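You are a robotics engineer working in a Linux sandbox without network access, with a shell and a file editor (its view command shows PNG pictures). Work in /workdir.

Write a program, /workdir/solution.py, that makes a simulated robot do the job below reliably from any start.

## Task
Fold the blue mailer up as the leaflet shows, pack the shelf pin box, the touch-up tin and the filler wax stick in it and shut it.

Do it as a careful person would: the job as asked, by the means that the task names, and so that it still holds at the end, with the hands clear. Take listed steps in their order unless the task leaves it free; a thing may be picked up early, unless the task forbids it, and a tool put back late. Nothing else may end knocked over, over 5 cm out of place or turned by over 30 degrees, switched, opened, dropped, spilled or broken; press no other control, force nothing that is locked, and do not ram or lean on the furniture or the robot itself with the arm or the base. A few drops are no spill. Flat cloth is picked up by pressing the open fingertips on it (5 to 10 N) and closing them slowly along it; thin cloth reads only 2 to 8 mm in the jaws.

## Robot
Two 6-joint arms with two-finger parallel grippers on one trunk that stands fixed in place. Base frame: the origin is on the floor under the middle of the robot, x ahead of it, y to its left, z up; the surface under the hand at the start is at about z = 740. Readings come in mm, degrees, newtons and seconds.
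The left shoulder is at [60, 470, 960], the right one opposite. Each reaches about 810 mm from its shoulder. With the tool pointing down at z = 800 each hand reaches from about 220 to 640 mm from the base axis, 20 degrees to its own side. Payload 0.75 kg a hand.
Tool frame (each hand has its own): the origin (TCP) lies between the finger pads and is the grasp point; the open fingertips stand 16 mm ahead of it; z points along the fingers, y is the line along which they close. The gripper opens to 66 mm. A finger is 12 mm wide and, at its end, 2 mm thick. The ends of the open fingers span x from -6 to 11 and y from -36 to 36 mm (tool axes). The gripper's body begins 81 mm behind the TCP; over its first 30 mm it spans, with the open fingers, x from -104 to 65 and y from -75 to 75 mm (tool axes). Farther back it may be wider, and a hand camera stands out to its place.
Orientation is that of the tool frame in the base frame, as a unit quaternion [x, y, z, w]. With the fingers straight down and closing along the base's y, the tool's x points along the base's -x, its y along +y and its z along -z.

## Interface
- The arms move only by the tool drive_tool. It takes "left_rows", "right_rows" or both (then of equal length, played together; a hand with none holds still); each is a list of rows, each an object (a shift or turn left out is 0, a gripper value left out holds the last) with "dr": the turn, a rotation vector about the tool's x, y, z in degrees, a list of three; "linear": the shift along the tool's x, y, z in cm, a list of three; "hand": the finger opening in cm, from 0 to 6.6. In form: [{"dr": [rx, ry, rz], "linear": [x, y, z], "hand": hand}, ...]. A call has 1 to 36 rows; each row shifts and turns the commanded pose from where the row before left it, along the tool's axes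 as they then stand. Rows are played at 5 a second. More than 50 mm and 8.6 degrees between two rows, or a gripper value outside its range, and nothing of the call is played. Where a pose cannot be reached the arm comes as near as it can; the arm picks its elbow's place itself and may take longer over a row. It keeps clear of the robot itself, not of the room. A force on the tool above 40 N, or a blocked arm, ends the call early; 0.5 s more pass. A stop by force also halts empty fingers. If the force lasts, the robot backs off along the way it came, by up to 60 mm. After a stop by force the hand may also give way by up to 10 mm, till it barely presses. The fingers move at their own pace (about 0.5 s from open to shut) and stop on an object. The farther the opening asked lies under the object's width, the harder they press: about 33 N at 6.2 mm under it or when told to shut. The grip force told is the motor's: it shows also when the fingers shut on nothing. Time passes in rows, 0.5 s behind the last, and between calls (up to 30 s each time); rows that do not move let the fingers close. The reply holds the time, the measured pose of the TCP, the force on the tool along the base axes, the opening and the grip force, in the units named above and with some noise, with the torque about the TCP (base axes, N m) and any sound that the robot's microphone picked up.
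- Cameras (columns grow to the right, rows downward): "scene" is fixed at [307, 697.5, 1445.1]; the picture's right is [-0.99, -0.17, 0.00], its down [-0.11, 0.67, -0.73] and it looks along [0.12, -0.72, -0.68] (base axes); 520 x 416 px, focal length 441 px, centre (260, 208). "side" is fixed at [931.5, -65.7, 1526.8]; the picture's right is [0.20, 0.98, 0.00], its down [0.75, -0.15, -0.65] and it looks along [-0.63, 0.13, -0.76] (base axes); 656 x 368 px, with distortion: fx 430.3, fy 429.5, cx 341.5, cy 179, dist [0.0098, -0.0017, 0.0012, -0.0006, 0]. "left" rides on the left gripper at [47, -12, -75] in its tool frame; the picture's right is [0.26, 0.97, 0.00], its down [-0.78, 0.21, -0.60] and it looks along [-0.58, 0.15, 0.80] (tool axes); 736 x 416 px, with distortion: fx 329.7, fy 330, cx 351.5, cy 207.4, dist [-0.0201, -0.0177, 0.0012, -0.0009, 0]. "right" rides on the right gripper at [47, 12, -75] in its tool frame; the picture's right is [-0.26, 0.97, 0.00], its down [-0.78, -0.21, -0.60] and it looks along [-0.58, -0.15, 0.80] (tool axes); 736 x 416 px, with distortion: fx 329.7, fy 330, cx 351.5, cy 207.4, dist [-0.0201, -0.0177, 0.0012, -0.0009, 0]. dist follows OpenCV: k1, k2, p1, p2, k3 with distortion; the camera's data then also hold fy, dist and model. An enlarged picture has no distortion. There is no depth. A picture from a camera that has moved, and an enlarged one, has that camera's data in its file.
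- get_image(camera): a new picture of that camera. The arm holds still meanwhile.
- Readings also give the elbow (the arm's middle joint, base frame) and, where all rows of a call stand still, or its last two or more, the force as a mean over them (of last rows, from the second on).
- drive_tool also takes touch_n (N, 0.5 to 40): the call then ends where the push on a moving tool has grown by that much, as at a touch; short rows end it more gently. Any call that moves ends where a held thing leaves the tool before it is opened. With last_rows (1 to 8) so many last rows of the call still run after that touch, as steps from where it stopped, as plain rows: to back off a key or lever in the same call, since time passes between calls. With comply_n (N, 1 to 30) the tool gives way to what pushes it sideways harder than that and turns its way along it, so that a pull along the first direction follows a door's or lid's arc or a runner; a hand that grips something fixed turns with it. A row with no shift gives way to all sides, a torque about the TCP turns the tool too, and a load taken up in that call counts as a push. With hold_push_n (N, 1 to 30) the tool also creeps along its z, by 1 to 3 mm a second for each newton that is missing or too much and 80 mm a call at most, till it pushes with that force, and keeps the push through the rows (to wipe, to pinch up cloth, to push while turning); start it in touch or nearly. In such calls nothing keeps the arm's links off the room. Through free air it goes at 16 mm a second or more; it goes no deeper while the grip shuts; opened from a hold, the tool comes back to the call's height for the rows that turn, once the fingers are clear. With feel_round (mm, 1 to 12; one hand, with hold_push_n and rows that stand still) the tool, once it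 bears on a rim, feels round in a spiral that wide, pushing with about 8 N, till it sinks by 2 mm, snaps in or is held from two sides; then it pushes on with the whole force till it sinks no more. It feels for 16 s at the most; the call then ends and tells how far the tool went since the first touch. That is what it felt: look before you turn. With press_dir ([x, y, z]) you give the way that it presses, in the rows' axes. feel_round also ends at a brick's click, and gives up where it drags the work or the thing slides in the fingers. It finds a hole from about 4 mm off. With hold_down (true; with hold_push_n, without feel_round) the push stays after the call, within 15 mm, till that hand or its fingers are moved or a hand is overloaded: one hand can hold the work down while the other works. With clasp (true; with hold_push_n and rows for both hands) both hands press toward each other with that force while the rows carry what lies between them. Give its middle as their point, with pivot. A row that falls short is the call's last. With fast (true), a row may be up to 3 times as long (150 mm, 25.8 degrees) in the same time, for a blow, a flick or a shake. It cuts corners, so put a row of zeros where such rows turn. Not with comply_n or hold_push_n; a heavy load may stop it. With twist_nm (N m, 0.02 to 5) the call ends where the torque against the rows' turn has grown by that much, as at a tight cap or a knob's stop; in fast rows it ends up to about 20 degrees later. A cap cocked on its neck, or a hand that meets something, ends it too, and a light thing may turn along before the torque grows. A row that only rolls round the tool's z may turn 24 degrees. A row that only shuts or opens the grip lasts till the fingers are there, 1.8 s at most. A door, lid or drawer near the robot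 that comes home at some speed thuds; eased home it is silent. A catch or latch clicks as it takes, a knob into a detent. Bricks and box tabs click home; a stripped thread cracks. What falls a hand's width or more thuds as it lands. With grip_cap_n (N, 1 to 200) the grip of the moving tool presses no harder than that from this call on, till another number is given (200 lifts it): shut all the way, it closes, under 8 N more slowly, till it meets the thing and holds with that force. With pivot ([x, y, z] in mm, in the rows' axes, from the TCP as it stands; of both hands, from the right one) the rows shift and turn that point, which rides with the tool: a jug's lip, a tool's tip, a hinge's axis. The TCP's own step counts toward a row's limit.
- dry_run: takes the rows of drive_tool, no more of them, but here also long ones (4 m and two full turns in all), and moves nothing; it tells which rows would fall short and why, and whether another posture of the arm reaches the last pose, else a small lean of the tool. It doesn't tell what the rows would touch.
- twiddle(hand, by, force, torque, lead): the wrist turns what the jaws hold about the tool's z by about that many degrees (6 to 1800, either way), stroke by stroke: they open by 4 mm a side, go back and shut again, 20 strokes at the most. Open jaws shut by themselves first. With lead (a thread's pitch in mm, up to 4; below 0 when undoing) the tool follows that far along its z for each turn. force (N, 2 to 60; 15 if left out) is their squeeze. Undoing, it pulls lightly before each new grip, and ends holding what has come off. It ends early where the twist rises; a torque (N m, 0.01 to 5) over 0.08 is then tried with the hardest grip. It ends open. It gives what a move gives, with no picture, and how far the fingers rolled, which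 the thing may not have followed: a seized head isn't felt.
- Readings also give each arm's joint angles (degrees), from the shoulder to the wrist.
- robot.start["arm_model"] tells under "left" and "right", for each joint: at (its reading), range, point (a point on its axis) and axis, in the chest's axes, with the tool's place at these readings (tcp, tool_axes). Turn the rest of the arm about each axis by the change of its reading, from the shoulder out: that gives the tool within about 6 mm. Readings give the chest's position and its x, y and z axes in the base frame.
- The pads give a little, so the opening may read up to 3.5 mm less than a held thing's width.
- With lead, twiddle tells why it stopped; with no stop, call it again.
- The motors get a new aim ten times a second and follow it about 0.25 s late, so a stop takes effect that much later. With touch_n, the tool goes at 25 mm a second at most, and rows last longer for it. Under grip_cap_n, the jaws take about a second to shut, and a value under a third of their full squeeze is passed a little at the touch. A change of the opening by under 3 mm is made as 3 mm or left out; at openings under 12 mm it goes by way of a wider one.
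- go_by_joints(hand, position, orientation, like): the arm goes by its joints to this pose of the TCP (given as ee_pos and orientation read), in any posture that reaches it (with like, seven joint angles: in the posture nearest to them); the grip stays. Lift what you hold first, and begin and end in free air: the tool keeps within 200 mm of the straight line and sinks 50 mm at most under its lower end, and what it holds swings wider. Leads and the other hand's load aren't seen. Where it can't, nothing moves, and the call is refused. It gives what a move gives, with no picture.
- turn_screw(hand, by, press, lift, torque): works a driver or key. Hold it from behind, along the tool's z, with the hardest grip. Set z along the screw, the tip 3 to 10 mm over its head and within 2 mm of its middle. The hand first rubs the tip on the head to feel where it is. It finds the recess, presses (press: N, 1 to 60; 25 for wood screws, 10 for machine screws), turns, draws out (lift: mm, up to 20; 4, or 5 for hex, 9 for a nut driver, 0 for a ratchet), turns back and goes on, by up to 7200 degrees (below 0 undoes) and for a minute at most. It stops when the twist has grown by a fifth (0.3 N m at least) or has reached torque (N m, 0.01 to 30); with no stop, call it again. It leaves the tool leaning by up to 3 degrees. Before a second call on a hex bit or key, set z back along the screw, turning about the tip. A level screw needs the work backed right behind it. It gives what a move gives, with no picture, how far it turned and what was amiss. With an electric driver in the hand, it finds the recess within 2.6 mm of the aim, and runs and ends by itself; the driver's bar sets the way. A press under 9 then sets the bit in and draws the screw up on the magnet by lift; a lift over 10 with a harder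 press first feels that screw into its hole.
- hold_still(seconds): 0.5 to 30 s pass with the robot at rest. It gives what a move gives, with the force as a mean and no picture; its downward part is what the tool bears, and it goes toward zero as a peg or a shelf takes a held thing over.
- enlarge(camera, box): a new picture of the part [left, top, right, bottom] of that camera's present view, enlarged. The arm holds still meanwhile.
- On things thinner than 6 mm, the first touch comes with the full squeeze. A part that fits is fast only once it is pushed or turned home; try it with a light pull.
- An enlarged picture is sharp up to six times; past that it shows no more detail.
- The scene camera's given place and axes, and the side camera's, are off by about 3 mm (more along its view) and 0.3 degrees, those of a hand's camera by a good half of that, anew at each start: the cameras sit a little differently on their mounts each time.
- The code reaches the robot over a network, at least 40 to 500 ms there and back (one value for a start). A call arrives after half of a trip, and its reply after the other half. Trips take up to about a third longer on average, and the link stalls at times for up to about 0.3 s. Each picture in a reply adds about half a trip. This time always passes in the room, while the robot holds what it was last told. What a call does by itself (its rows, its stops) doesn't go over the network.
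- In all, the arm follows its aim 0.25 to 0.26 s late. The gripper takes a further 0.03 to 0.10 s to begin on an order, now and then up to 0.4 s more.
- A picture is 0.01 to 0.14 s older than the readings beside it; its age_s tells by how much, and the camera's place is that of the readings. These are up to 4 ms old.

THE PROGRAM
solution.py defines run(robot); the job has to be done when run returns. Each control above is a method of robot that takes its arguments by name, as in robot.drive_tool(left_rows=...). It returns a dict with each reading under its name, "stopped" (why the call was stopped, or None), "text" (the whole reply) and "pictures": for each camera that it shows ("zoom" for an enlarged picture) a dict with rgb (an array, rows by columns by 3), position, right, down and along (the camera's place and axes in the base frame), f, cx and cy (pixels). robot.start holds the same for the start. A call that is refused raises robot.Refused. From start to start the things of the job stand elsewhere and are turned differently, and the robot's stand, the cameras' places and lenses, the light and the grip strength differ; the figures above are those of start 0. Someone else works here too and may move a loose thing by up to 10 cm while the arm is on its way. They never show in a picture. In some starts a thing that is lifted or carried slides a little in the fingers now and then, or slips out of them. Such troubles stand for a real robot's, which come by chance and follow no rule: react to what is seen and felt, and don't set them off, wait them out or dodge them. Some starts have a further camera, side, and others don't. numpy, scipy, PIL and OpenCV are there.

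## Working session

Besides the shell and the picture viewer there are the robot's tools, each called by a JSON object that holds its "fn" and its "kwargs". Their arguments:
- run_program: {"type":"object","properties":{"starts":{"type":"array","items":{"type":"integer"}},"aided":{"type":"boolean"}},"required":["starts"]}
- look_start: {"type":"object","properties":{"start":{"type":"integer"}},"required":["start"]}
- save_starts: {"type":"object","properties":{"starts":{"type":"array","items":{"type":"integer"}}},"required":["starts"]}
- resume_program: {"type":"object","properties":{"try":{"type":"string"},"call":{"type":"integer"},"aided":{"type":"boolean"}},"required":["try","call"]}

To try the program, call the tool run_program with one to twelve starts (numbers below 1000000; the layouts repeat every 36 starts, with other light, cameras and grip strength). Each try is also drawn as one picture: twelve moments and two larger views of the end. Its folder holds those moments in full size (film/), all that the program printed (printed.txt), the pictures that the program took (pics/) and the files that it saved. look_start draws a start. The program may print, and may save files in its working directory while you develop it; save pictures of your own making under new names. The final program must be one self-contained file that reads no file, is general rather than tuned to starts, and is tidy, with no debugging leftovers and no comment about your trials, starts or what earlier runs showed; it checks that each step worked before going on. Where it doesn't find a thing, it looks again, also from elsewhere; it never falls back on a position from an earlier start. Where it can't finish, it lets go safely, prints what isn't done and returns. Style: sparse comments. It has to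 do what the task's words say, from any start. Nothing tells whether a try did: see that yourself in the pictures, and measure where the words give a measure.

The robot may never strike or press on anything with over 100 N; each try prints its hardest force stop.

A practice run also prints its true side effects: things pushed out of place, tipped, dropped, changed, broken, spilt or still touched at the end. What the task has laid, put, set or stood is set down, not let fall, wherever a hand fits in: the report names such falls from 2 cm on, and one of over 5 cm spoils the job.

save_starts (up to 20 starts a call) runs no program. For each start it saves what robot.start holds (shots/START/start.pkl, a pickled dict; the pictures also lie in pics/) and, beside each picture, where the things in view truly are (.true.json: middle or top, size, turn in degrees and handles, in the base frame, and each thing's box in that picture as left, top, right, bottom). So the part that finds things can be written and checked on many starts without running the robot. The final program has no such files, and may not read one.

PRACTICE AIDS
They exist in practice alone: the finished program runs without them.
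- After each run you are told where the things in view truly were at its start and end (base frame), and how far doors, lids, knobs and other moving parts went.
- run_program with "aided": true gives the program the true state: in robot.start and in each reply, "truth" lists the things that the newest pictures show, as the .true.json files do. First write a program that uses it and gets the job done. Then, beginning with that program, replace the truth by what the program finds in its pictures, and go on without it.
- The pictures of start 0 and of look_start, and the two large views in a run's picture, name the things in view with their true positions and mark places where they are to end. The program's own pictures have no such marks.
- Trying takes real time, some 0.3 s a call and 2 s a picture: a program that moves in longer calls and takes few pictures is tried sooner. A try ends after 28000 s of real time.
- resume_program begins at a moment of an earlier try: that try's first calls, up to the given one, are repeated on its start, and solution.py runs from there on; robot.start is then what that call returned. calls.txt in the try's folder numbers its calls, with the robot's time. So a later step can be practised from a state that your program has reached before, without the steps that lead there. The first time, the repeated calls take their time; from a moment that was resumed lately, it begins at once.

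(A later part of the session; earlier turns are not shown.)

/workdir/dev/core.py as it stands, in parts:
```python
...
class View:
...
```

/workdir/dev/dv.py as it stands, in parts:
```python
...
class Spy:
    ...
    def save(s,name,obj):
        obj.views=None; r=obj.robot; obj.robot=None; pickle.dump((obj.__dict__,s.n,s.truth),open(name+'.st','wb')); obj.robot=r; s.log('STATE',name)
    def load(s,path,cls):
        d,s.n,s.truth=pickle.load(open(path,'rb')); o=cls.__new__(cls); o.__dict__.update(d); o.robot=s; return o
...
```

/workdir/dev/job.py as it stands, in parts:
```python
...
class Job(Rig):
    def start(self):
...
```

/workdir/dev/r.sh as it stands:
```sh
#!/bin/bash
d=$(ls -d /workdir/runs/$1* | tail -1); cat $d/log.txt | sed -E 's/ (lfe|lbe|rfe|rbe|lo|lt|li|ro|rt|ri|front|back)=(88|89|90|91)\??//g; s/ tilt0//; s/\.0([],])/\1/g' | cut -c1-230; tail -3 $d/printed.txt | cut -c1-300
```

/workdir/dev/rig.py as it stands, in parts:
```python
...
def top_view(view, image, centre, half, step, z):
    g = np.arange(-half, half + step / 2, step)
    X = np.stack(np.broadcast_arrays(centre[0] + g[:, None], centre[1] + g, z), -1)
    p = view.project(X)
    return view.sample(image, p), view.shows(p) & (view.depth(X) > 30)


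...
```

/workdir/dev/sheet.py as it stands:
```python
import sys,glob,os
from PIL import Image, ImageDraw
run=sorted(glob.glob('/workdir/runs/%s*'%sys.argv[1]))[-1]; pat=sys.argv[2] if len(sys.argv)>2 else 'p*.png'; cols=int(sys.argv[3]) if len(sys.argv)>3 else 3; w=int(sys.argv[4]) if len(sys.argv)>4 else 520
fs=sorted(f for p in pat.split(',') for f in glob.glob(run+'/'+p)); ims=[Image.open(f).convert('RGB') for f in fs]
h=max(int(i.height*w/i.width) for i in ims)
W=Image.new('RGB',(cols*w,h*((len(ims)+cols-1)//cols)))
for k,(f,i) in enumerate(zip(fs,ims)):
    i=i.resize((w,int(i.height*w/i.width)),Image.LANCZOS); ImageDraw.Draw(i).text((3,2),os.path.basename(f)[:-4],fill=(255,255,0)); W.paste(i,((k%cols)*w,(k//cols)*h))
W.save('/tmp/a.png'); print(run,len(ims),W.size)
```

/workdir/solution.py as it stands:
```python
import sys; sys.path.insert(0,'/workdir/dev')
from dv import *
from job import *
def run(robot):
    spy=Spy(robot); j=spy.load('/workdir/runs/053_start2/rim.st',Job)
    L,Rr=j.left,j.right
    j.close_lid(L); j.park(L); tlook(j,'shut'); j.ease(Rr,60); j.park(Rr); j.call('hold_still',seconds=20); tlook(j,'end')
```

```bash
cd /workdir && dev/r.sh 055
```

```text
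424 lid 100.0 64.2 [ 8.2 -7.1  0.1]  T [355, -4, 742] -1.0 lid=8 tuck=59 lw=89 rw=90 rt=95 ri=86
427 lid 136 64.2 [ 0.8 -1.4  3.5]  T [355, -4, 741] -1.0 lid=43 tuck=59 lw=89 rw=90 rt=95 ri=86
430 lid 137 44.0 [ 6.6 -7.8 -0.2]  T [355, -4, 741] -1.0 lid=44 tuck=59 lw=89 rw=90 rt=95 ri=86
433 lid 143 42.7 [-1.4  1.4  5.2]  T [355, -4, 741] -1.0 lid=54 tuck=114 lw=89 rw=90 rt=95 ri=86
436 lid 158 55.9 [-1.4 -0.3  4.9]  T [355, -4, 741] -1.0 lid=65 tuck=108 lw=89 rw=90 rt=95 ri=86
439 lid 173 66.0 [-2.2  6.5  3.7]  T [355, -4, 741] -1.0 lid=76 tuck=100 lw=89 rw=90 rt=95 ri=86
442 lid 182 66.0 [ 3.4 -0.4 10. ]  T [355, -4, 741] -1.0 lid=91 tuck=88 lw=89 rw=90 rt=95 ri=86
445 shut [ 2.  -1.1 11.1]  T [355, -4, 741] -1.0 lid=91 tuck=88 lw=89 rw=90 rt=95 ri=86
449 LOOK shut [357.5  -0.9 740.   -1.1] 0.88 T [355, -4, 741] -1.0 lid=91 tuck=88 lw=89 rw=90 rt=95 ri=86
454 LOOK end [357.5  -0.7 740.   -1.1] 0.9 T [355, -4, 741] -1.0 lid=91 tuck=88? lw=89 rw=90 rt=93 ri=86
```

```bash
cd /workdir && python3 dev/sheet.py 055 'p*_end_*.png' 2 600; cp dev/job.py dev/job_055.bak
```

```text
/workdir/runs/055_start2 2 (1200, 480)
```

View /tmp/a.png

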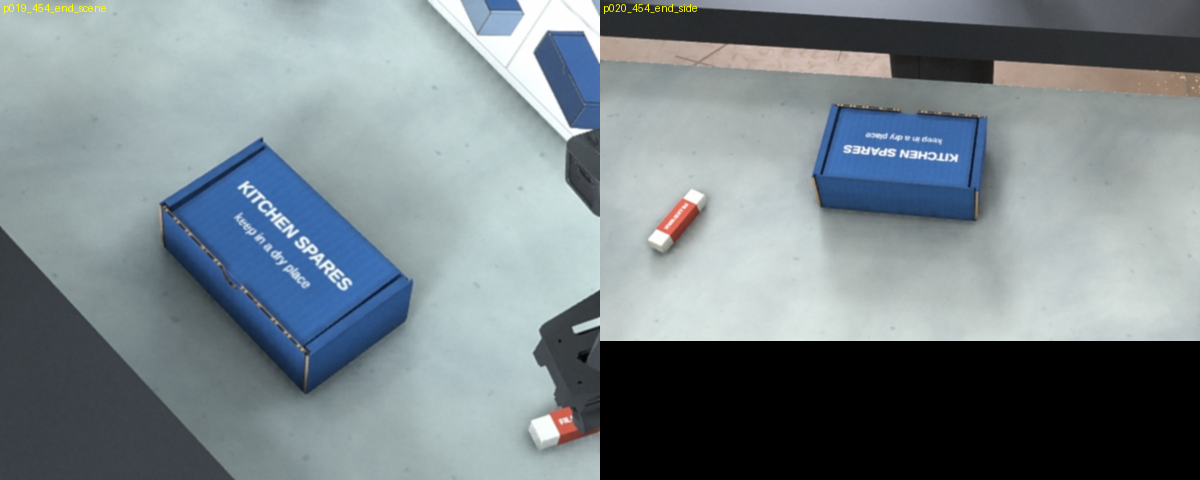

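```bash
cd /workdir && ls shots/3 shots/3/pics && python3 -c "
import json
t=json.load(open('shots/3/pics/000_scene.true.json'))
for x in (t if isinstance(t,list) else t.get('things',t)):
    if 'mailer ' not in x['name']: print(x)
" ; sed -n 1,40p runs/009_start2/solution.py | cut -c1-200; grep -n "drag" -A14 dev/*.bak | grep -A14 "def drag" | head -30
```

```text
shots/3:
pics
start.pkl

shots/3/pics:
000_left.json
000_left.png
000_left.true.json
000_right.json
000_right.png
000_right.true.json
000_scene.json
000_scene.png
000_scene.true.json
000_side.json
000_side.png
000_side.true.json
{'name': 'blue mailer', 'centre': [313.0, 129.0, 741.0], 'size': [186.0, 108.0, 3.0], 'yaw': -62.0, 'tilt': 0, 'foot_top_z': [740.0, 743.0], 'box': [168, 224, 257, 288]}
{'name': 'shelf pin box', 'centre': [443.0, 393.0, 749.0], 'size': [70.0, 44.0, 18.0], 'yaw': -85.0, 'tilt': 0, 'foot_top_z': [740.0, 758.0], 'box': [231, 170, 254, 191]}
{'name': 'touch-up tin', 'centre': [558.0, 373.0, 749.0], 'size': [48.0, 48.0, 18.0], 'yaw': -108.0, 'tilt': 0, 'foot_top_z': [740.0, 758.0], 'box': [276, 171, 294, 185]}
{'name': 'filler wax stick', 'centre': [645.0, -193.0, 748.0], 'size': [80.0, 20.0, 17.0], 'yaw': -29.0, 'tilt': 0, 'foot_top_z': [740.0, 757.0], 'box': [398, 322, 446, 345]}
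import sys; sys.path.insert(0,'/workdir/dev')
from dv import *
from job import *
def run(robot):
    spy=Spy(robot); j=Job(spy); j.start(); spy.save('cal',j)
    h=j.left
    def sh(t): spy.log(t,'tip',apply(inv(j.origin()),apply(h.pose(),[2,0,16])),'F',h.force,spy.state())
    R=lean(-60,10); 
    j.swing(h,tip_at(R,j.at(0,0,100))); sh('above')
    j.move(h,tip_at(R,j.at(0,0,15))); sh('15')
    j.move(h,tip_at(R,j.at(0,0,6)),speed=5); sh('6')
    j.move(h,tip_at(R,j.at(0,0,3)),push=[0,0,-4],speed=5); sh('4N')
    j.move(h,tip_at(R,j.at(0,0,3)),push=[0,0,-8],speed=5); sh('8N')
    O=j.origin(); G=frame(np.eye(3),[345,0,740]); P=tip_at(R,j.at(0,0,3))
    for t in (0.33,0.66,1):
        j.move(h,blend(O,G,t)@inv(O)@P,push=[0,0,-8],speed=8); sh(t)
    j.move(h,frame(np.eye(3),[0,0,30])@G@inv(O)@P,speed=8); sh('up')
    j.park(h); spy.save('drag',j)
```

```bash
cd /workdir && cat runs/009_start2/log.txt | tail -12 | cut -c1-200; cat > /tmp/it.py <<'EOF'
import sys,json,pickle; sys.path.insert(0,'/workdir/dev')
from rig import *
from PIL import Image
rows=[]
for st in range(0,36,2):
    S=pickle.load(open(f'/workdir/shots/{st}/start.pkl','rb')); T={}
    for cam in S['pictures']:
        for x in json.load(open(f'/workdir/shots/{st}/pics/000_{cam}.true.json')): T[x['name']]=x
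    tiles=[]
    for name in ('shelf pin box','touch-up tin','filler wax stick'):
        for cam in ('scene','side','left' if name[0]!='f' else 'right'):
            p=S['pictures'][cam]; v=View(p); v.rgb=np.asarray(p['rgb'],np.float32)
            if name not in T: tiles.append(np.zeros((61,61,3))); continue
            c=T[name]['centre']; im=np.dstack([top_view(v,v.rgb[...,k],c,60,2,757)[0] for k in range(3)])*top_view(v,v.hue,c,60,2,757)[1][...,None]
            tiles.append(im[::-1,::-1])
    rows.append(np.hstack(tiles))
im=np.hstack([np.vstack(rows[:9]),np.vstack(rows[9:])])
Image.fromarray(im.astype(np.uint8)).resize((im.shape[1]*3//2,im.shape[0]*3//2),Image.BICUBIC).save('/tmp/a.png')
EOF
python3 /tmp/it.py
```

```text
 [  0.  17.   7.  37.  33.  -2.]]
49 STATE cal
50 above tip [ -0.1  -0.2 102.1] F [-4.6  7.8  0.9] T [355.0, 51.0, 741.0] -8.0 tilt0 
51 15 tip [-0.2 -1.1 17.4] F [ 1.4 -2.   2.9] T [355.0, 51.0, 741.0] -8.0 tilt0 
52 6 tip [-0.3 -1.3  8.6] F [ 1.6 -3.6  2.3] T [355.0, 51.0, 741.0] -8.0 tilt0 
53 4N tip [-2.1  0.9  2.3] F [ 2.6 -1.7  6.8] T [355.0, 51.0, 741.0] -8.0 tilt0 
54 8N tip [-2.   1.   2.2] F [ 1.3 -0.5 14.5] T [355.0, 51.0, 741.0] -8.0 tilt0 
55 0.33 tip [ -0.1 -11.8   2. ] F [-5.2 11.8 13.5] T [355.0, 40.0, 741.0] -6.0 tilt0 
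56 0.66 tip [ -0.5 -30.1   2. ] F [-4.3 11.3 11.6] T [354.0, 22.0, 741.0] -5.0 tilt0 
57 1 tip [ -1.3 -48.    1.8] F [-4.8 13.1 12.6] T [352.0, 6.0, 742.0] -4.0 tilt0 
58 up tip [ -3.3 -56.4  31.9] F [ 1.3 -2.8 -3.9] T [351.0, 5.0, 742.0] -3.0 tilt0 
59 STATE dragTraceback (most recent call last):
  File "/tmp/it.py", line 8, in <module>
    for x in json.load(open(f'/workdir/shots/{st}/pics/000_{cam}.true.json')): T[x['name']]=x
                                                                                 ~^^^^^^^^
TypeError: string indices must be integers, not 'str'
```

View /tmp/a.png

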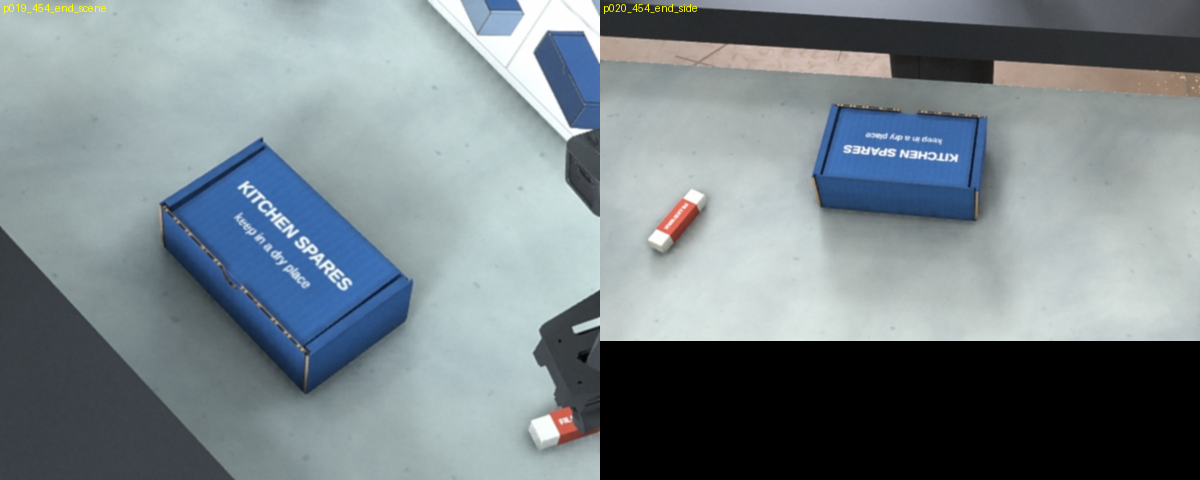

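```bash
cd /workdir && python3 -c "
import json
t=json.load(open('shots/3/pics/000_scene.true.json')); print(t.keys())"; sed -i "s/for x in json.load(open(f'\/workdir\/shots\/{st}\/pics\/000_{cam}.true.json')):/for x in json.load(open(f'\/workdir\/shots\/{st}\/pics\/000_{cam}.true.json'))['things']:/" /tmp/it.py; python3 /tmp/it.py
```

```text
dict_keys(['time_s', 'things'])
```

View /tmp/a.png

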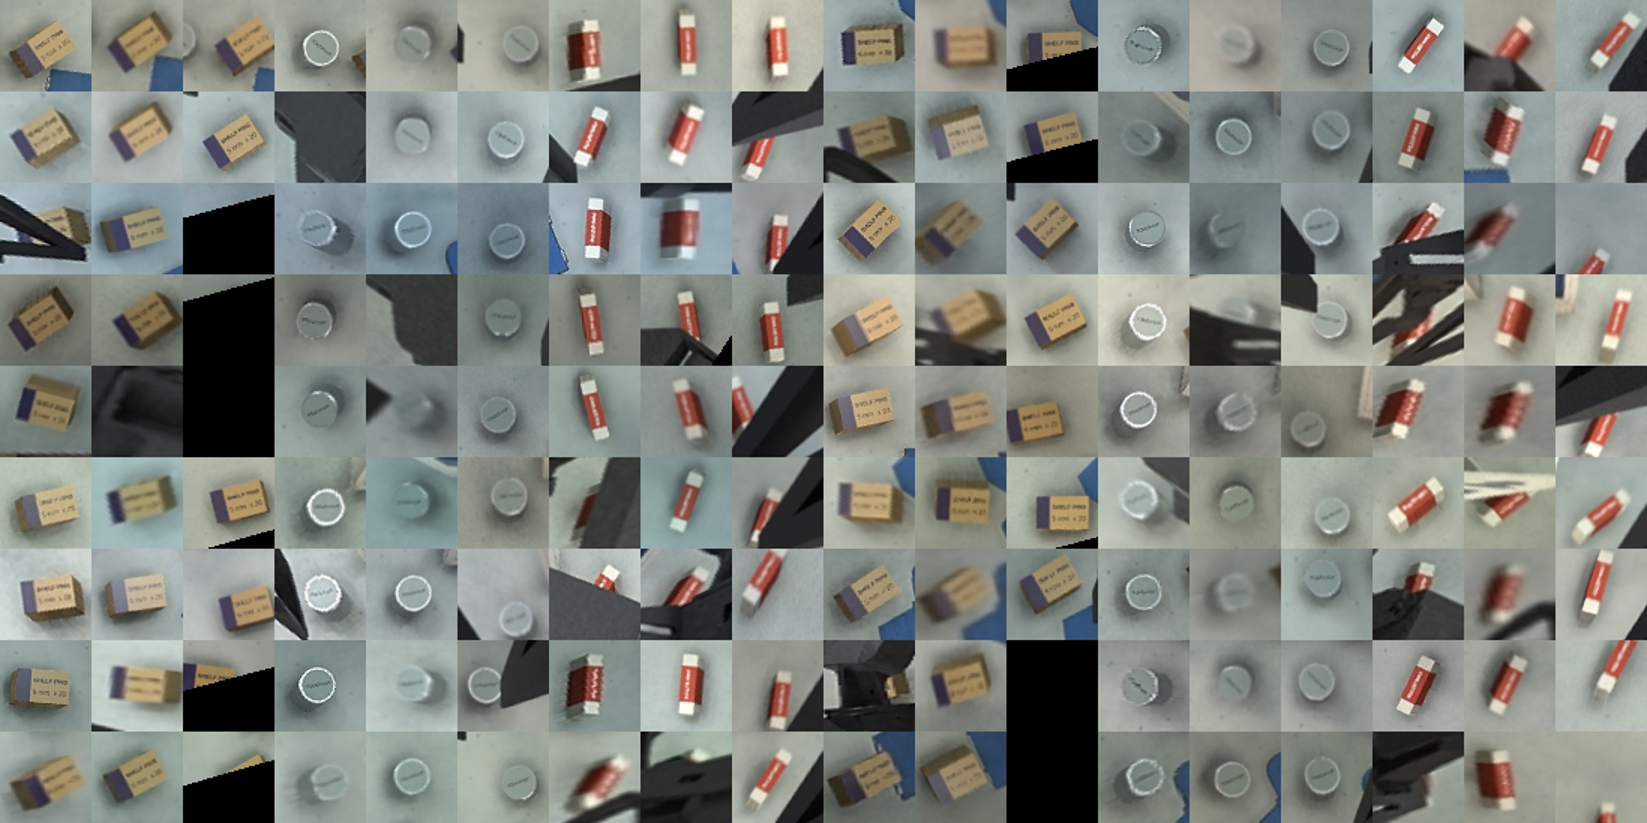

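```bash
cd /workdir && cat > dev/lay.py <<'EOF'
import sys,json,pickle; sys.path.insert(0,'/workdir/dev')
from rig import *
def truth(st):
    T={}
    for cam in ('scene','side','left','right'):
        try:
            for x in json.load(open(f'/workdir/shots/{st}/pics/000_{cam}.true.json'))['things']: T[x['name']]=x
        except FileNotFoundError: pass
    return T
def start(st): return pickle.load(open(f'/workdir/shots/{st}/start.pkl','rb'))
EOF
cat > /tmp/it.py <<'EOF'
import sys; sys.path.insert(0,'/workdir/dev')
from lay import *
from PIL import Image
tiles=[]; names=set()
for st in range(36):
    S=start(st); T=truth(st); names|={n for n in T if 'mailer' not in n}
    print(st,*[f"({T[n]['centre'][0]:.0f},{T[n]['centre'][1]:.0f},{T[n]['yaw']+90*(n[0]=='b'):.0f})" if n in T else '?' for n in ('blue mailer','shelf pin box','touch-up tin','filler wax stick')],end=' | ' if st%2==0 else '\n')
    if st%3: continue
    ims=[]
    for cam in ('scene','side'):
        p=S['pictures'][cam]; v=View(p); v.rgb=np.asarray(p['rgb'],np.float32)
        im=np.dstack([top_view(v,v.rgb[...,k],(450,0),650,3.25,740)[0] for k in range(3)])*top_view(v,v.hue,(450,0),650,3.25,740)[1][...,None]
        ims.append(im)
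    im=np.maximum(*ims)[::-1,::-1][90:300].astype(np.uint8).copy()
    cv2.putText(im,str(st),(3,14),0,0.5,(255,255,0))
    for x,y in ((300,400),(430,400),(350,-380),(470,-380)): cv2.circle(im,(int(200-y/3.25),int(110-(x-450)/3.25)),14,(255,0,255))
    tiles.append(im)
print(names)
Image.fromarray(np.vstack([np.hstack(tiles[k:k+4]) for k in (0,4,8)])).save('/tmp/a.png')
EOF
python3 /tmp/it.py
```

```text
0 (366,38,-10) (477,264,-55) (483,355,-128) (510,-233,2) | 1 (345,48,8) (429,425,-76) (575,373,-102) (576,-94,9)
2 (355,51,-8) (428,408,-58) (602,251,-122) (445,-258,-22) | 3 (313,129,28) (443,393,-85) (558,373,-108) (645,-193,-29)
4 (379,103,22) (404,366,-74) (622,330,-76) (465,-165,-4) | 5 (355,107,33) (365,408,-88) (451,435,-79) (568,-214,-48)
6 (336,65,-9) (313,374,-55) (561,285,-98) (417,-232,9) | 7 (367,38,-32) (310,360,-59) (424,390,-99) (446,-242,19)
8 (370,100,-26) (270,325,-105) (527,359,-64) (539,-261,15) | 9 (339,70,12) (377,418,-87) (466,309,-69) (566,-223,-56)
10 (302,78,-26) (404,438,-77) (627,298,-89) (510,-185,-20) | 11 (341,45,-12) (446,408,-74) (534,333,-79) (391,-260,-41)
12 (352,4,38) (446,296,-82) (593,373,-77) (609,-150,-34) | 13 (306,43,-4) (528,277,-79) (507,395,-135) (519,-258,-17)
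14 (305,98,-12) (379,404,-95) (543,321,-81) (500,-193,-5) | 15 (298,91,6) (374,378,-63) (580,381,-100) (478,-282,-6)
16 (398,55,39) (318,363,-62) (419,353,-70) (556,-203,-35) | 17 (319,35,19) (273,394,-78) (574,337,-86) (532,-152,17)
18 (325,136,21) (388,353,-87) (495,415,-110) (468,-152,-37) | 19 (272,123,-4) (387,381,-117) (576,311,-118) (462,-163,-2)
20 (327,48,5) (444,351,-74) (631,354,-130) (451,-154,-19) | 21 (329,127,16) (405,415,-48) (520,374,-111) (638,-158,-25)
22 (376,13,28) (430,319,-45) (541,353,-71) (595,-181,-36) | 23 (332,17,-6) (304,397,-69) (423,319,-62) (426,-258,-56)
24 (339,17,3) (440,306,-62) (442,410,-102) (638,-150,-15) | 25 (313,73,-16) (320,366,-78) (556,260,-125) (398,-260,-4)
26 (333,79,0) (428,365,-78) (643,291,-63) (467,-282,-21) | 27 (349,5,-28) (424,415,-81) (512,282,-80) (486,-232,-9)
28 (352,148,23) (426,369,-93) (572,383,-66) (634,-225,-51) | 29 (357,127,-35) (322,366,-71) (533,412,-114) (531,-241,-38)
30 (287,90,10) (498,276,-57) (461,380,-85) (504,-119,-17) | 31 (329,110,-22) (295,361,-51) (474,378,-71) (575,-113,-17)
32 (347,152,-16) (299,376,-74) (546,398,-134) (533,-116,-26) | 33 (343,13,29) (263,308,-96) (465,367,-128) (448,-262,5)
34 (398,130,26) (284,370,-62) (591,371,-67) (647,-206,8) | 35 (349,20,24) (528,272,-78) (516,392,-107) (375,-275,16)
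{'shelf pin box', 'touch-up tin', 'filler wax stick'}
```

View /tmp/a.png

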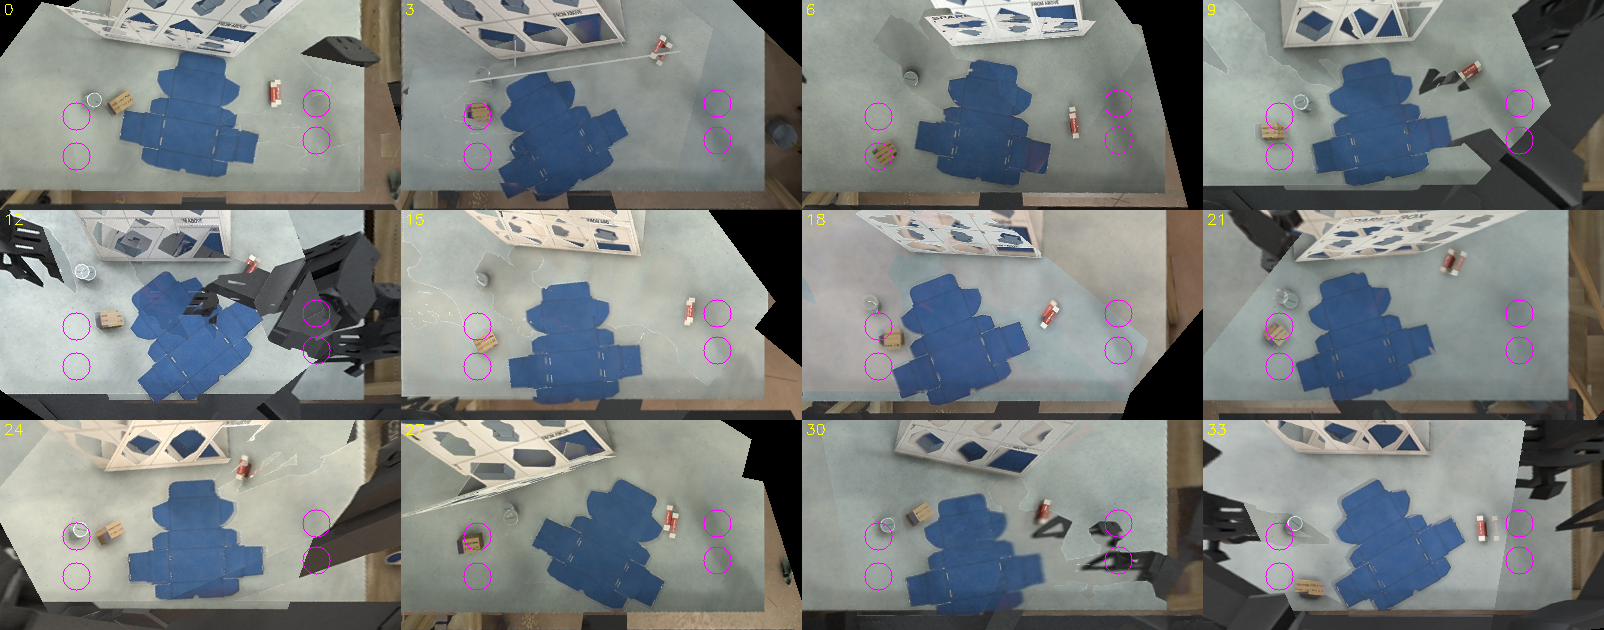

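```bash
cd /workdir; ls; ls dev; wc dev/*.py; cat dev/core.py
```

```text
dev
pics
runs
shots
solution.py
start0
__pycache__
cal1.py
cal2.py
cal3.py
cal4.py
core.py
dv.py
exp_w2.py
fake.py
fitcam.py
fr.py
geo.py
job.py
job_050.bak
job_055.bak
lay.py
lib.py
off.py
r.sh
rig.py
sheet.py
u.py
   29    99  1840 dev/cal1.py
   32   124  2647 dev/cal2.py
   19    75  1526 dev/cal3.py
   16    45  1083 dev/cal4.py
  294  1879 13062 dev/core.py
   64   274  3670 dev/dv.py
   33    81  1810 dev/exp_w2.py
   53   177  2581 dev/fake.py
   25    78  1603 dev/fitcam.py
   12    41   734 dev/fr.py
   34   135  1620 dev/geo.py
  485  3220 25885 dev/job.py
   10    29   404 dev/lay.py
   92   393  5438 dev/lib.py
   41   157  2154 dev/off.py
  334  2022 16118 dev/rig.py
    9    52   729 dev/sheet.py
   20    67  1058 dev/u.py
 1602  8948 83962 total
import cv2
import numpy as np
from scipy.ndimage import gaussian_filter, map_coordinates
from scipy.spatial import ConvexHull
from scipy.spatial.transform import Rotation

inv, norm = np.linalg.inv, np.linalg.norm
HANDS = ('left', 'right')
SIGN = {'left': 1, 'right': -1}


def vec(*a):
    return np.array(a, float)


def unit(v):
    return np.asarray(v, float) / norm(v)


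def spin(w):
    return cv2.Rodrigues(np.asarray(w, float))[0]


def rot(axis, deg):
    return spin(unit(axis) * np.radians(deg))


def rotvec(R):
    return Rotation.from_matrix(R).as_rotvec()


def frame(R, p):
    M = np.eye(4)
    M[:3, :3], M[:3, 3] = R, p
    return M


def about(axis, point, deg):
    R = rot(axis, deg)
    return frame(R, point - R @ point)


def apply(M, X):
    return np.asarray(X, float) @ M[:3, :3].T + M[:3, 3]


# ---------------------------------------------------------------- the blank
# Blank axes: u towards the lid, v to the left, w up; origin under the middle of the floor panel.

def blank_panels():
    def both(half):
        return half + [(u, -v) for u, v in half[::-1]]

    notch = [(-115.3 + 10.6 * np.sin(a), 10.8 * np.cos(a)) for a in np.radians([0, 30, 60, 85])]
    corner = [(255.7 + 19 * np.sin(a), 58.7 + 19 * np.cos(a)) for a in np.radians([0, 22, 45, 68, 90])]
    ear = [(57.3, 90), (57.3, 137), (60.3, 140.2), (97.3, 140.2), (111.7, 115.3), (113.3, 90)]
    wing = [(117.7, 82), (121, 92.7), (125.7, 101), (133.3, 111), (143.3, 121), (162, 134.3),
            (194.7, 134.3), (213, 82)]
    table = [('floor', None, (0, 0), (1, 0), both([(-54, 93.3), (54, 93.3)]), []),
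             ('front', 'floor', (-54, 0), (0, 1), both([(-54, 91), (-115.3, 91)] + notch), range(1, 10)),
             ('back', 'floor', (54, 0), (0, -1), both([(54, 91), (114.8, 91)]), []),
             ('lid', 'back', (114.8, 0), (0, -1), both([(114.8, 83.2), (219.1, 83.2)]), []),
             ('tuck', 'lid', (219.1, 0), (0, -1), both([(219.1, 77.7)] + corner), range(11))]
    for hand, s in SIGN.items():
        side = [('front ear', 'front', 90, [(-u, v) for u, v in ear], range(5)),
                ('back ear', 'back', 90, ear, range(5)),
                ('wing', 'lid', 82, wing, range(7)),
                ('outer', 'floor', 93.3, [(-55.6, 93.3), (-55.6, 154.3), (55.6, 154.3), (55.6, 93.3)], [0, 2]),
                ('top', hand + ' outer', 154.3, [(-51.7, 154.3), (-51.7, 161.1), (51.7, 161.1), (51.7, 154.3)], []),
                ('inner', hand + ' top', 161.1,
                 [(-51.7, 161.1), (-48.7, 220.7), (48.7, 220.7), (51.7, 161.1)], range(3))]
        for name, parent, v0, outline, cut in side:
            table.append((hand + ' ' + name, parent, (0, s * v0), (s, 0), [(u, s * v) for u, v in outline], cut))
    return table


class Blank:
    """Rigid panels on hinges, with points along their cut edges."""

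    def __init__(self):
        table = blank_panels()
        self.names = [t[0] for t in table]
        self.index = {n: i for i, n in enumerate(self.names)}
        self.parent = [self.index.get(t[1], -1) for t in table]
        self.pivot = np.array([(*t[2], 1.5) for t in table])
        self.axis = np.array([(*t[3], 0.) for t in table])
        self.outline = [np.array(t[4], float) for t in table]
        self.sides = [ConvexHull(o).equations for o in self.outline]
        self.moved_by = np.eye(len(table), dtype=bool)
        for i, p in enumerate(self.parent[1:], 1):
            self.moved_by[i] |= self.moved_by[p]
        cuts = []
        for i, (o, t) in enumerate(zip(self.outline, table)):
            turn = np.sign(np.sum(o[:, 0] * np.roll(o[:, 1], -1) - o[:, 1] * np.roll(o[:, 0], -1)))
            cuts += [(i, o[k], o[k + 1], turn) for k in t[5]]
        for su in (1, -1):
            for sv in (1, -1):
                o = np.array([(17, 84.7), (39.7, 84.7), (39.7, 89.3), (17, 89.3)]) * (su, sv)
                cuts += [(0, o[k], o[(k + 1) % 4], -su * sv) for k in range(4)]
        rows = []
        for i, a, b, turn in cuts:
            along, length = unit(b - a), norm(b - a)
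            n = max(1, round(length / 4))
            for s in (np.arange(n) + 0.5) / n:
                rows.append((i, *(a + s * (b - a)), along[1] * turn, -along[0] * turn))
        rows = np.array(rows)
        self.panel, self.point, self.out = rows[:, 0].astype(int), rows[:, 1:3], rows[:, 3:]

    def frames(self, pose, angles):
        F = [frame(rot([0, 0, 1], pose[3]), pose[:3])]
        for i in range(1, len(self.names)):
            F.append(F[self.parent[i]] @ about(self.axis[i], self.pivot[i], angles[i]))
        return np.array(F)

    def hits(self, F, eye, X):
        """Where the rays from eye through X meet each panel (1 is at X, inf is a miss)."""
        t = np.full((len(F), len(X)), np.inf)
        for i, M in enumerate(F):
            e, d = apply(inv(M), eye), (X - eye) @ M[:3, :3]
            with np.errstate(divide='ignore', invalid='ignore'):
                s = (1.5 - e[2]) / d[:, 2]
                q = e[:2] + s[:, None] * d[:, :2]
                inside = (q @ self.sides[i][:, :2].T + self.sides[i][:, 2]).max(1) < 0
            t[i] = np.where(inside & (s > 0), s, np.inf)
        return t


BLANK = Blank()


# ---------------------------------------------------------------- the arms

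def cuboid(x0, x1, y0, y1, z0, z1):
    return np.array([(x, y, z) for x in (x0, x1) for y in (y0, y1) for z in (z0, z1)], float)


def gripper_parts(gap):
    """Corner points of the gripper's convex parts, in tool axes."""
    sections = [(16, -4, 8, -1, 2), (-36, -24, 24, 4, 23), (-54, -31, 28, 6, 26), (-73, -19, 17, 8, 26)]
    parts = [np.array([(x, s * (gap / 2 + y), z) for z, x0, x1, y0, y1 in sections
                       for x in (x0, x1) for y in (y0, y1)], float) for s in (1, -1)]
    return parts + [cuboid(-42, 16, -76, 76, -100, -73), cuboid(-42, 22, -25, 25, -200, -100),
                    cuboid(-108, -42, -23, 23, -125, -85), cuboid(16, 65, -25, 25, -100, -70)]


class Arm:
    def __init__(self, model, chest):
        used = [i for i, a in enumerate(model['axis']) if norm(a) > 0.5]
        self.used = used
        self.zero = np.array(model['at'], float)[used]
        self.range = np.array(model['range'], float)[used]
        self.point = np.array(model['point'], float)[used] + chest
        self.axis = np.array([unit(model['axis'][i]) for i in used])
        U, _, V = np.linalg.svd(np.array(model['tool_axes'], float).T)
        self.tool = frame(U @ V, np.array(model['tcp']) + chest)

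    def chain(self, q):
        """The tool's pose and the joints' axes and places."""
        M, axes, points = np.eye(4), [], []
        for a, p, turn in zip(self.axis, self.point, q - self.zero):
            axes.append(M[:3, :3] @ a)
            points.append(apply(M, p))
            M = M @ about(a, p, turn)
        return M @ self.tool, np.array(axes), np.array(points)

    def solve(self, P, q=None):
        """Joint angles for the pose P (the nearest to q, if given) and the miss in mm."""
        fresh = q is None
        q = np.array(self.zero if fresh else q, float)
        for _ in range(60):
            M, axes, points = self.chain(q)
            e = np.r_[P[:3, 3] - M[:3, 3], 200 * rotvec(P[:3, :3] @ M[:3, :3].T)]
            if norm(e) < 0.02:
                break
            J = np.hstack([np.cross(axes, M[:3, 3] - points), 200 * axes]).T
            step = np.degrees(np.linalg.solve(J.T @ J + 30 * np.eye(6), J.T @ e))
            q += step / max(1, abs(step).max() / 20)
            q[2] = max(q[2], self.range[2, 0] + 14)
        if fresh:
            if q[4] < 0:
                q[3:] = q[3] + 180, -q[4], q[5] + 180
            return self.solve(P, (q + 180) % 360 - 180)
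        return q, norm(e)

    def weight_torque(self, q):
        M, axes, p = self.chain(q)
        masses = [(1, 0.8, 0.3 * p[1] + 0.7 * p[2]), (2, 0.3, (p[2] + p[3]) / 2), (3, 0.4, (p[3] + p[4]) / 2),
                  (5, 0.96, apply(M, [-15, 0, -95]))]
        torque = np.zeros(6)
        for last, mass, centre in masses:
            k = slice(last + 1)
            torque[k] += np.sum(axes[k] * np.cross(centre - p[k], [0, 0, -0.00981 * mass]), 1)
        return torque


# ---------------------------------------------------------------- pictures

class View:
    def __init__(self, picture):
        U, _, V = np.linalg.svd(np.array([picture[k] for k in ('right', 'down', 'along')], float).T)
        self.pose = frame(U @ V, picture['position'])
        self.f = vec(picture['f'], picture.get('fy', picture['f']))
        self.centre = vec(picture['cx'], picture['cy']) - 0.5
        self.dist = np.array(picture.get('dist', np.zeros(5)), float)
        self.rgb = gaussian_filter(np.asarray(picture['rgb'], np.float32), (0.7, 0.7, 0))
        self.size = vec(*self.rgb.shape[1::-1])
        red, green, blue = np.moveaxis(self.rgb, 2, 0)
        self.blue = blue - red
        self.hue = self.blue / (red + green + blue + 30)
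        self.slope = np.gradient(self.blue)[::-1]
        self.hidden = np.zeros(self.blue.shape, np.uint8)

    def project(self, X):
        c = (X - self.pose[:3, 3]) @ self.pose[:3, :3]
        p = np.clip(c[..., :2] / np.maximum(c[..., 2:], 1), -40, 40)
        k1, k2, p1, p2, _ = self.dist
        x, y = p[..., 0], p[..., 1]
        r2 = np.minimum(x * x + y * y, 2.2)
        k = 1 + k1 * r2 + k2 * r2 * r2
        p = np.stack([x * k + 2 * p1 * x * y + p2 * (r2 + 2 * x * x),
                      y * k + 2 * p2 * x * y + p1 * (r2 + 2 * y * y)], -1)
        return p * self.f + self.centre

    def depth(self, X):
        return (X - self.pose[:3, 3]) @ self.pose[:3, 2]

    def sample(self, image, p, order=1):
        return map_coordinates(image, [p[..., 1], p[..., 0]], order=order, mode='nearest')

    def hide(self, parts, margin):
        mask = np.zeros_like(self.hidden)
        for X in parts:
            d = self.depth(X) - 8
            front, behind = X[d > 0], X[d <= 0]
            if len(front):
                s = (d[d > 0, None] / (d[d > 0, None] - d[d <= 0]))[..., None]
                X = np.vstack([front, (front[:, None] * (1 - s) + behind * s).reshape(-1, 3)])
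                cv2.fillConvexPoly(mask, cv2.convexHull(self.project(X).astype(np.int32)), 1)
        self.hidden |= cv2.dilate(mask, np.ones((2 * margin + 1,) * 2, np.uint8))

    def shows(self, p):
        return np.all((p > 2) & (p < self.size - 3), -1) & (self.sample(self.hidden, p, 0) == 0)


def edge_points(view, F):
    """The blank's cut edges that should show as blue against something else."""
    eye, M = view.pose[:3, 3], F[BLANK.panel]
    face = np.einsum('ni,ni->n', M[:, :3, 2], eye - M[:, :3, 3]) - 1.5
    local = np.c_[BLANK.point, np.where(face > 0, 3., 0.)]
    X = np.einsum('nij,nj->ni', M[:, :3, :3], local) + M[:, :3, 3]
    out = np.einsum('nij,nj->ni', M[:, :3, :2], BLANK.out)
    p, dist = view.project(X), norm(eye - X, axis=1)
    along = view.project(X + np.cross(M[:, :3, 2], out)) - p
    n = np.c_[along[:, 1], -along[:, 0]] / (norm(along, axis=1)[:, None] + 1e-9)
    n *= np.sign(np.sum(n * (view.project(X + out) - p), 1))[:, None]
    keep = np.flatnonzero(view.shows(p) & (view.depth(X) > 30) & (abs(face) > 0.15 * dist))
    X, out, p, n, dist, panel = X[keep], out[keep], p[keep], n[keep], dist[keep], BLANK.panel[keep]
    own = (panel, np.arange(len(X)))
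    t = BLANK.hits(F, eye, X - out)
    t[own] = np.inf
    seen = t.min(0, initial=np.inf) > 1 - 2 / dist
    t = BLANK.hits(F, eye, X + 3 * out)
    t[own] = np.inf
    seen &= t.min(0, initial=np.inf) > 1 - 2 / dist
    clear = np.isinf(t.min(0, initial=np.inf))
    rim = 3 * np.sum(out * (eye - X), 1) / dist * view.f[0] / dist
    use = seen & (clear | (rim > 1.5))
    return X[use], p[use], n[use], panel[use]


def find_edges(view, p, n, reach):
    """How far along n the blue ends, and whether it does."""
    s = np.arange(-reach - 3, reach + 3.1, 0.5)
    q = p[:, None] + s[:, None] * n[:, None]
    gx, gy = (view.sample(g, q) for g in view.slope)
    fall = -(gx * n[:, :1] + gy * n[:, 1:])
    hue, shown = view.sample(view.hue, q), view.shows(q)
    inner, outer = np.roll(hue, 5, 1), np.minimum(np.roll(hue, -2, 1), np.roll(hue, -4, 1))
    good = (inner > 0.1) & (outer < 0.75 * inner) & (fall > 0.9 * np.hypot(gx, gy)) & (fall > 2.5)
    good &= (fall >= np.roll(fall, 1, 1)) & (fall > np.roll(fall, -1, 1)) & (abs(s) <= reach)
    good &= np.roll(shown, 5, 1) & np.roll(shown, -5, 1)
    score = np.where(good, np.minimum(fall, 10) / (1 + (1.5 * s / reach) ** 2), 0)
    k, i = np.clip(score.argmax(1), 1, len(s) - 2), np.arange(len(p))
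    a, b, c = fall[i, k - 1], fall[i, k], fall[i, k + 1]
    return s[k] + 0.25 * (c - a) / np.maximum(2 * b - a - c, 1e-6), score[i, k] > 0


def edge_gradient(view, X, p, n):
    """Pixels along n for each mm that X moves along the base axes."""
    return np.stack([np.sum((view.project(X + 0.1 * e) - p) * n, 1) / 0.1 for e in np.eye(3)], 1)


def shifted(M, twist):
    return frame(spin(twist[3:]) @ M[:3, :3], M[:3, 3] + twist[:3])
```

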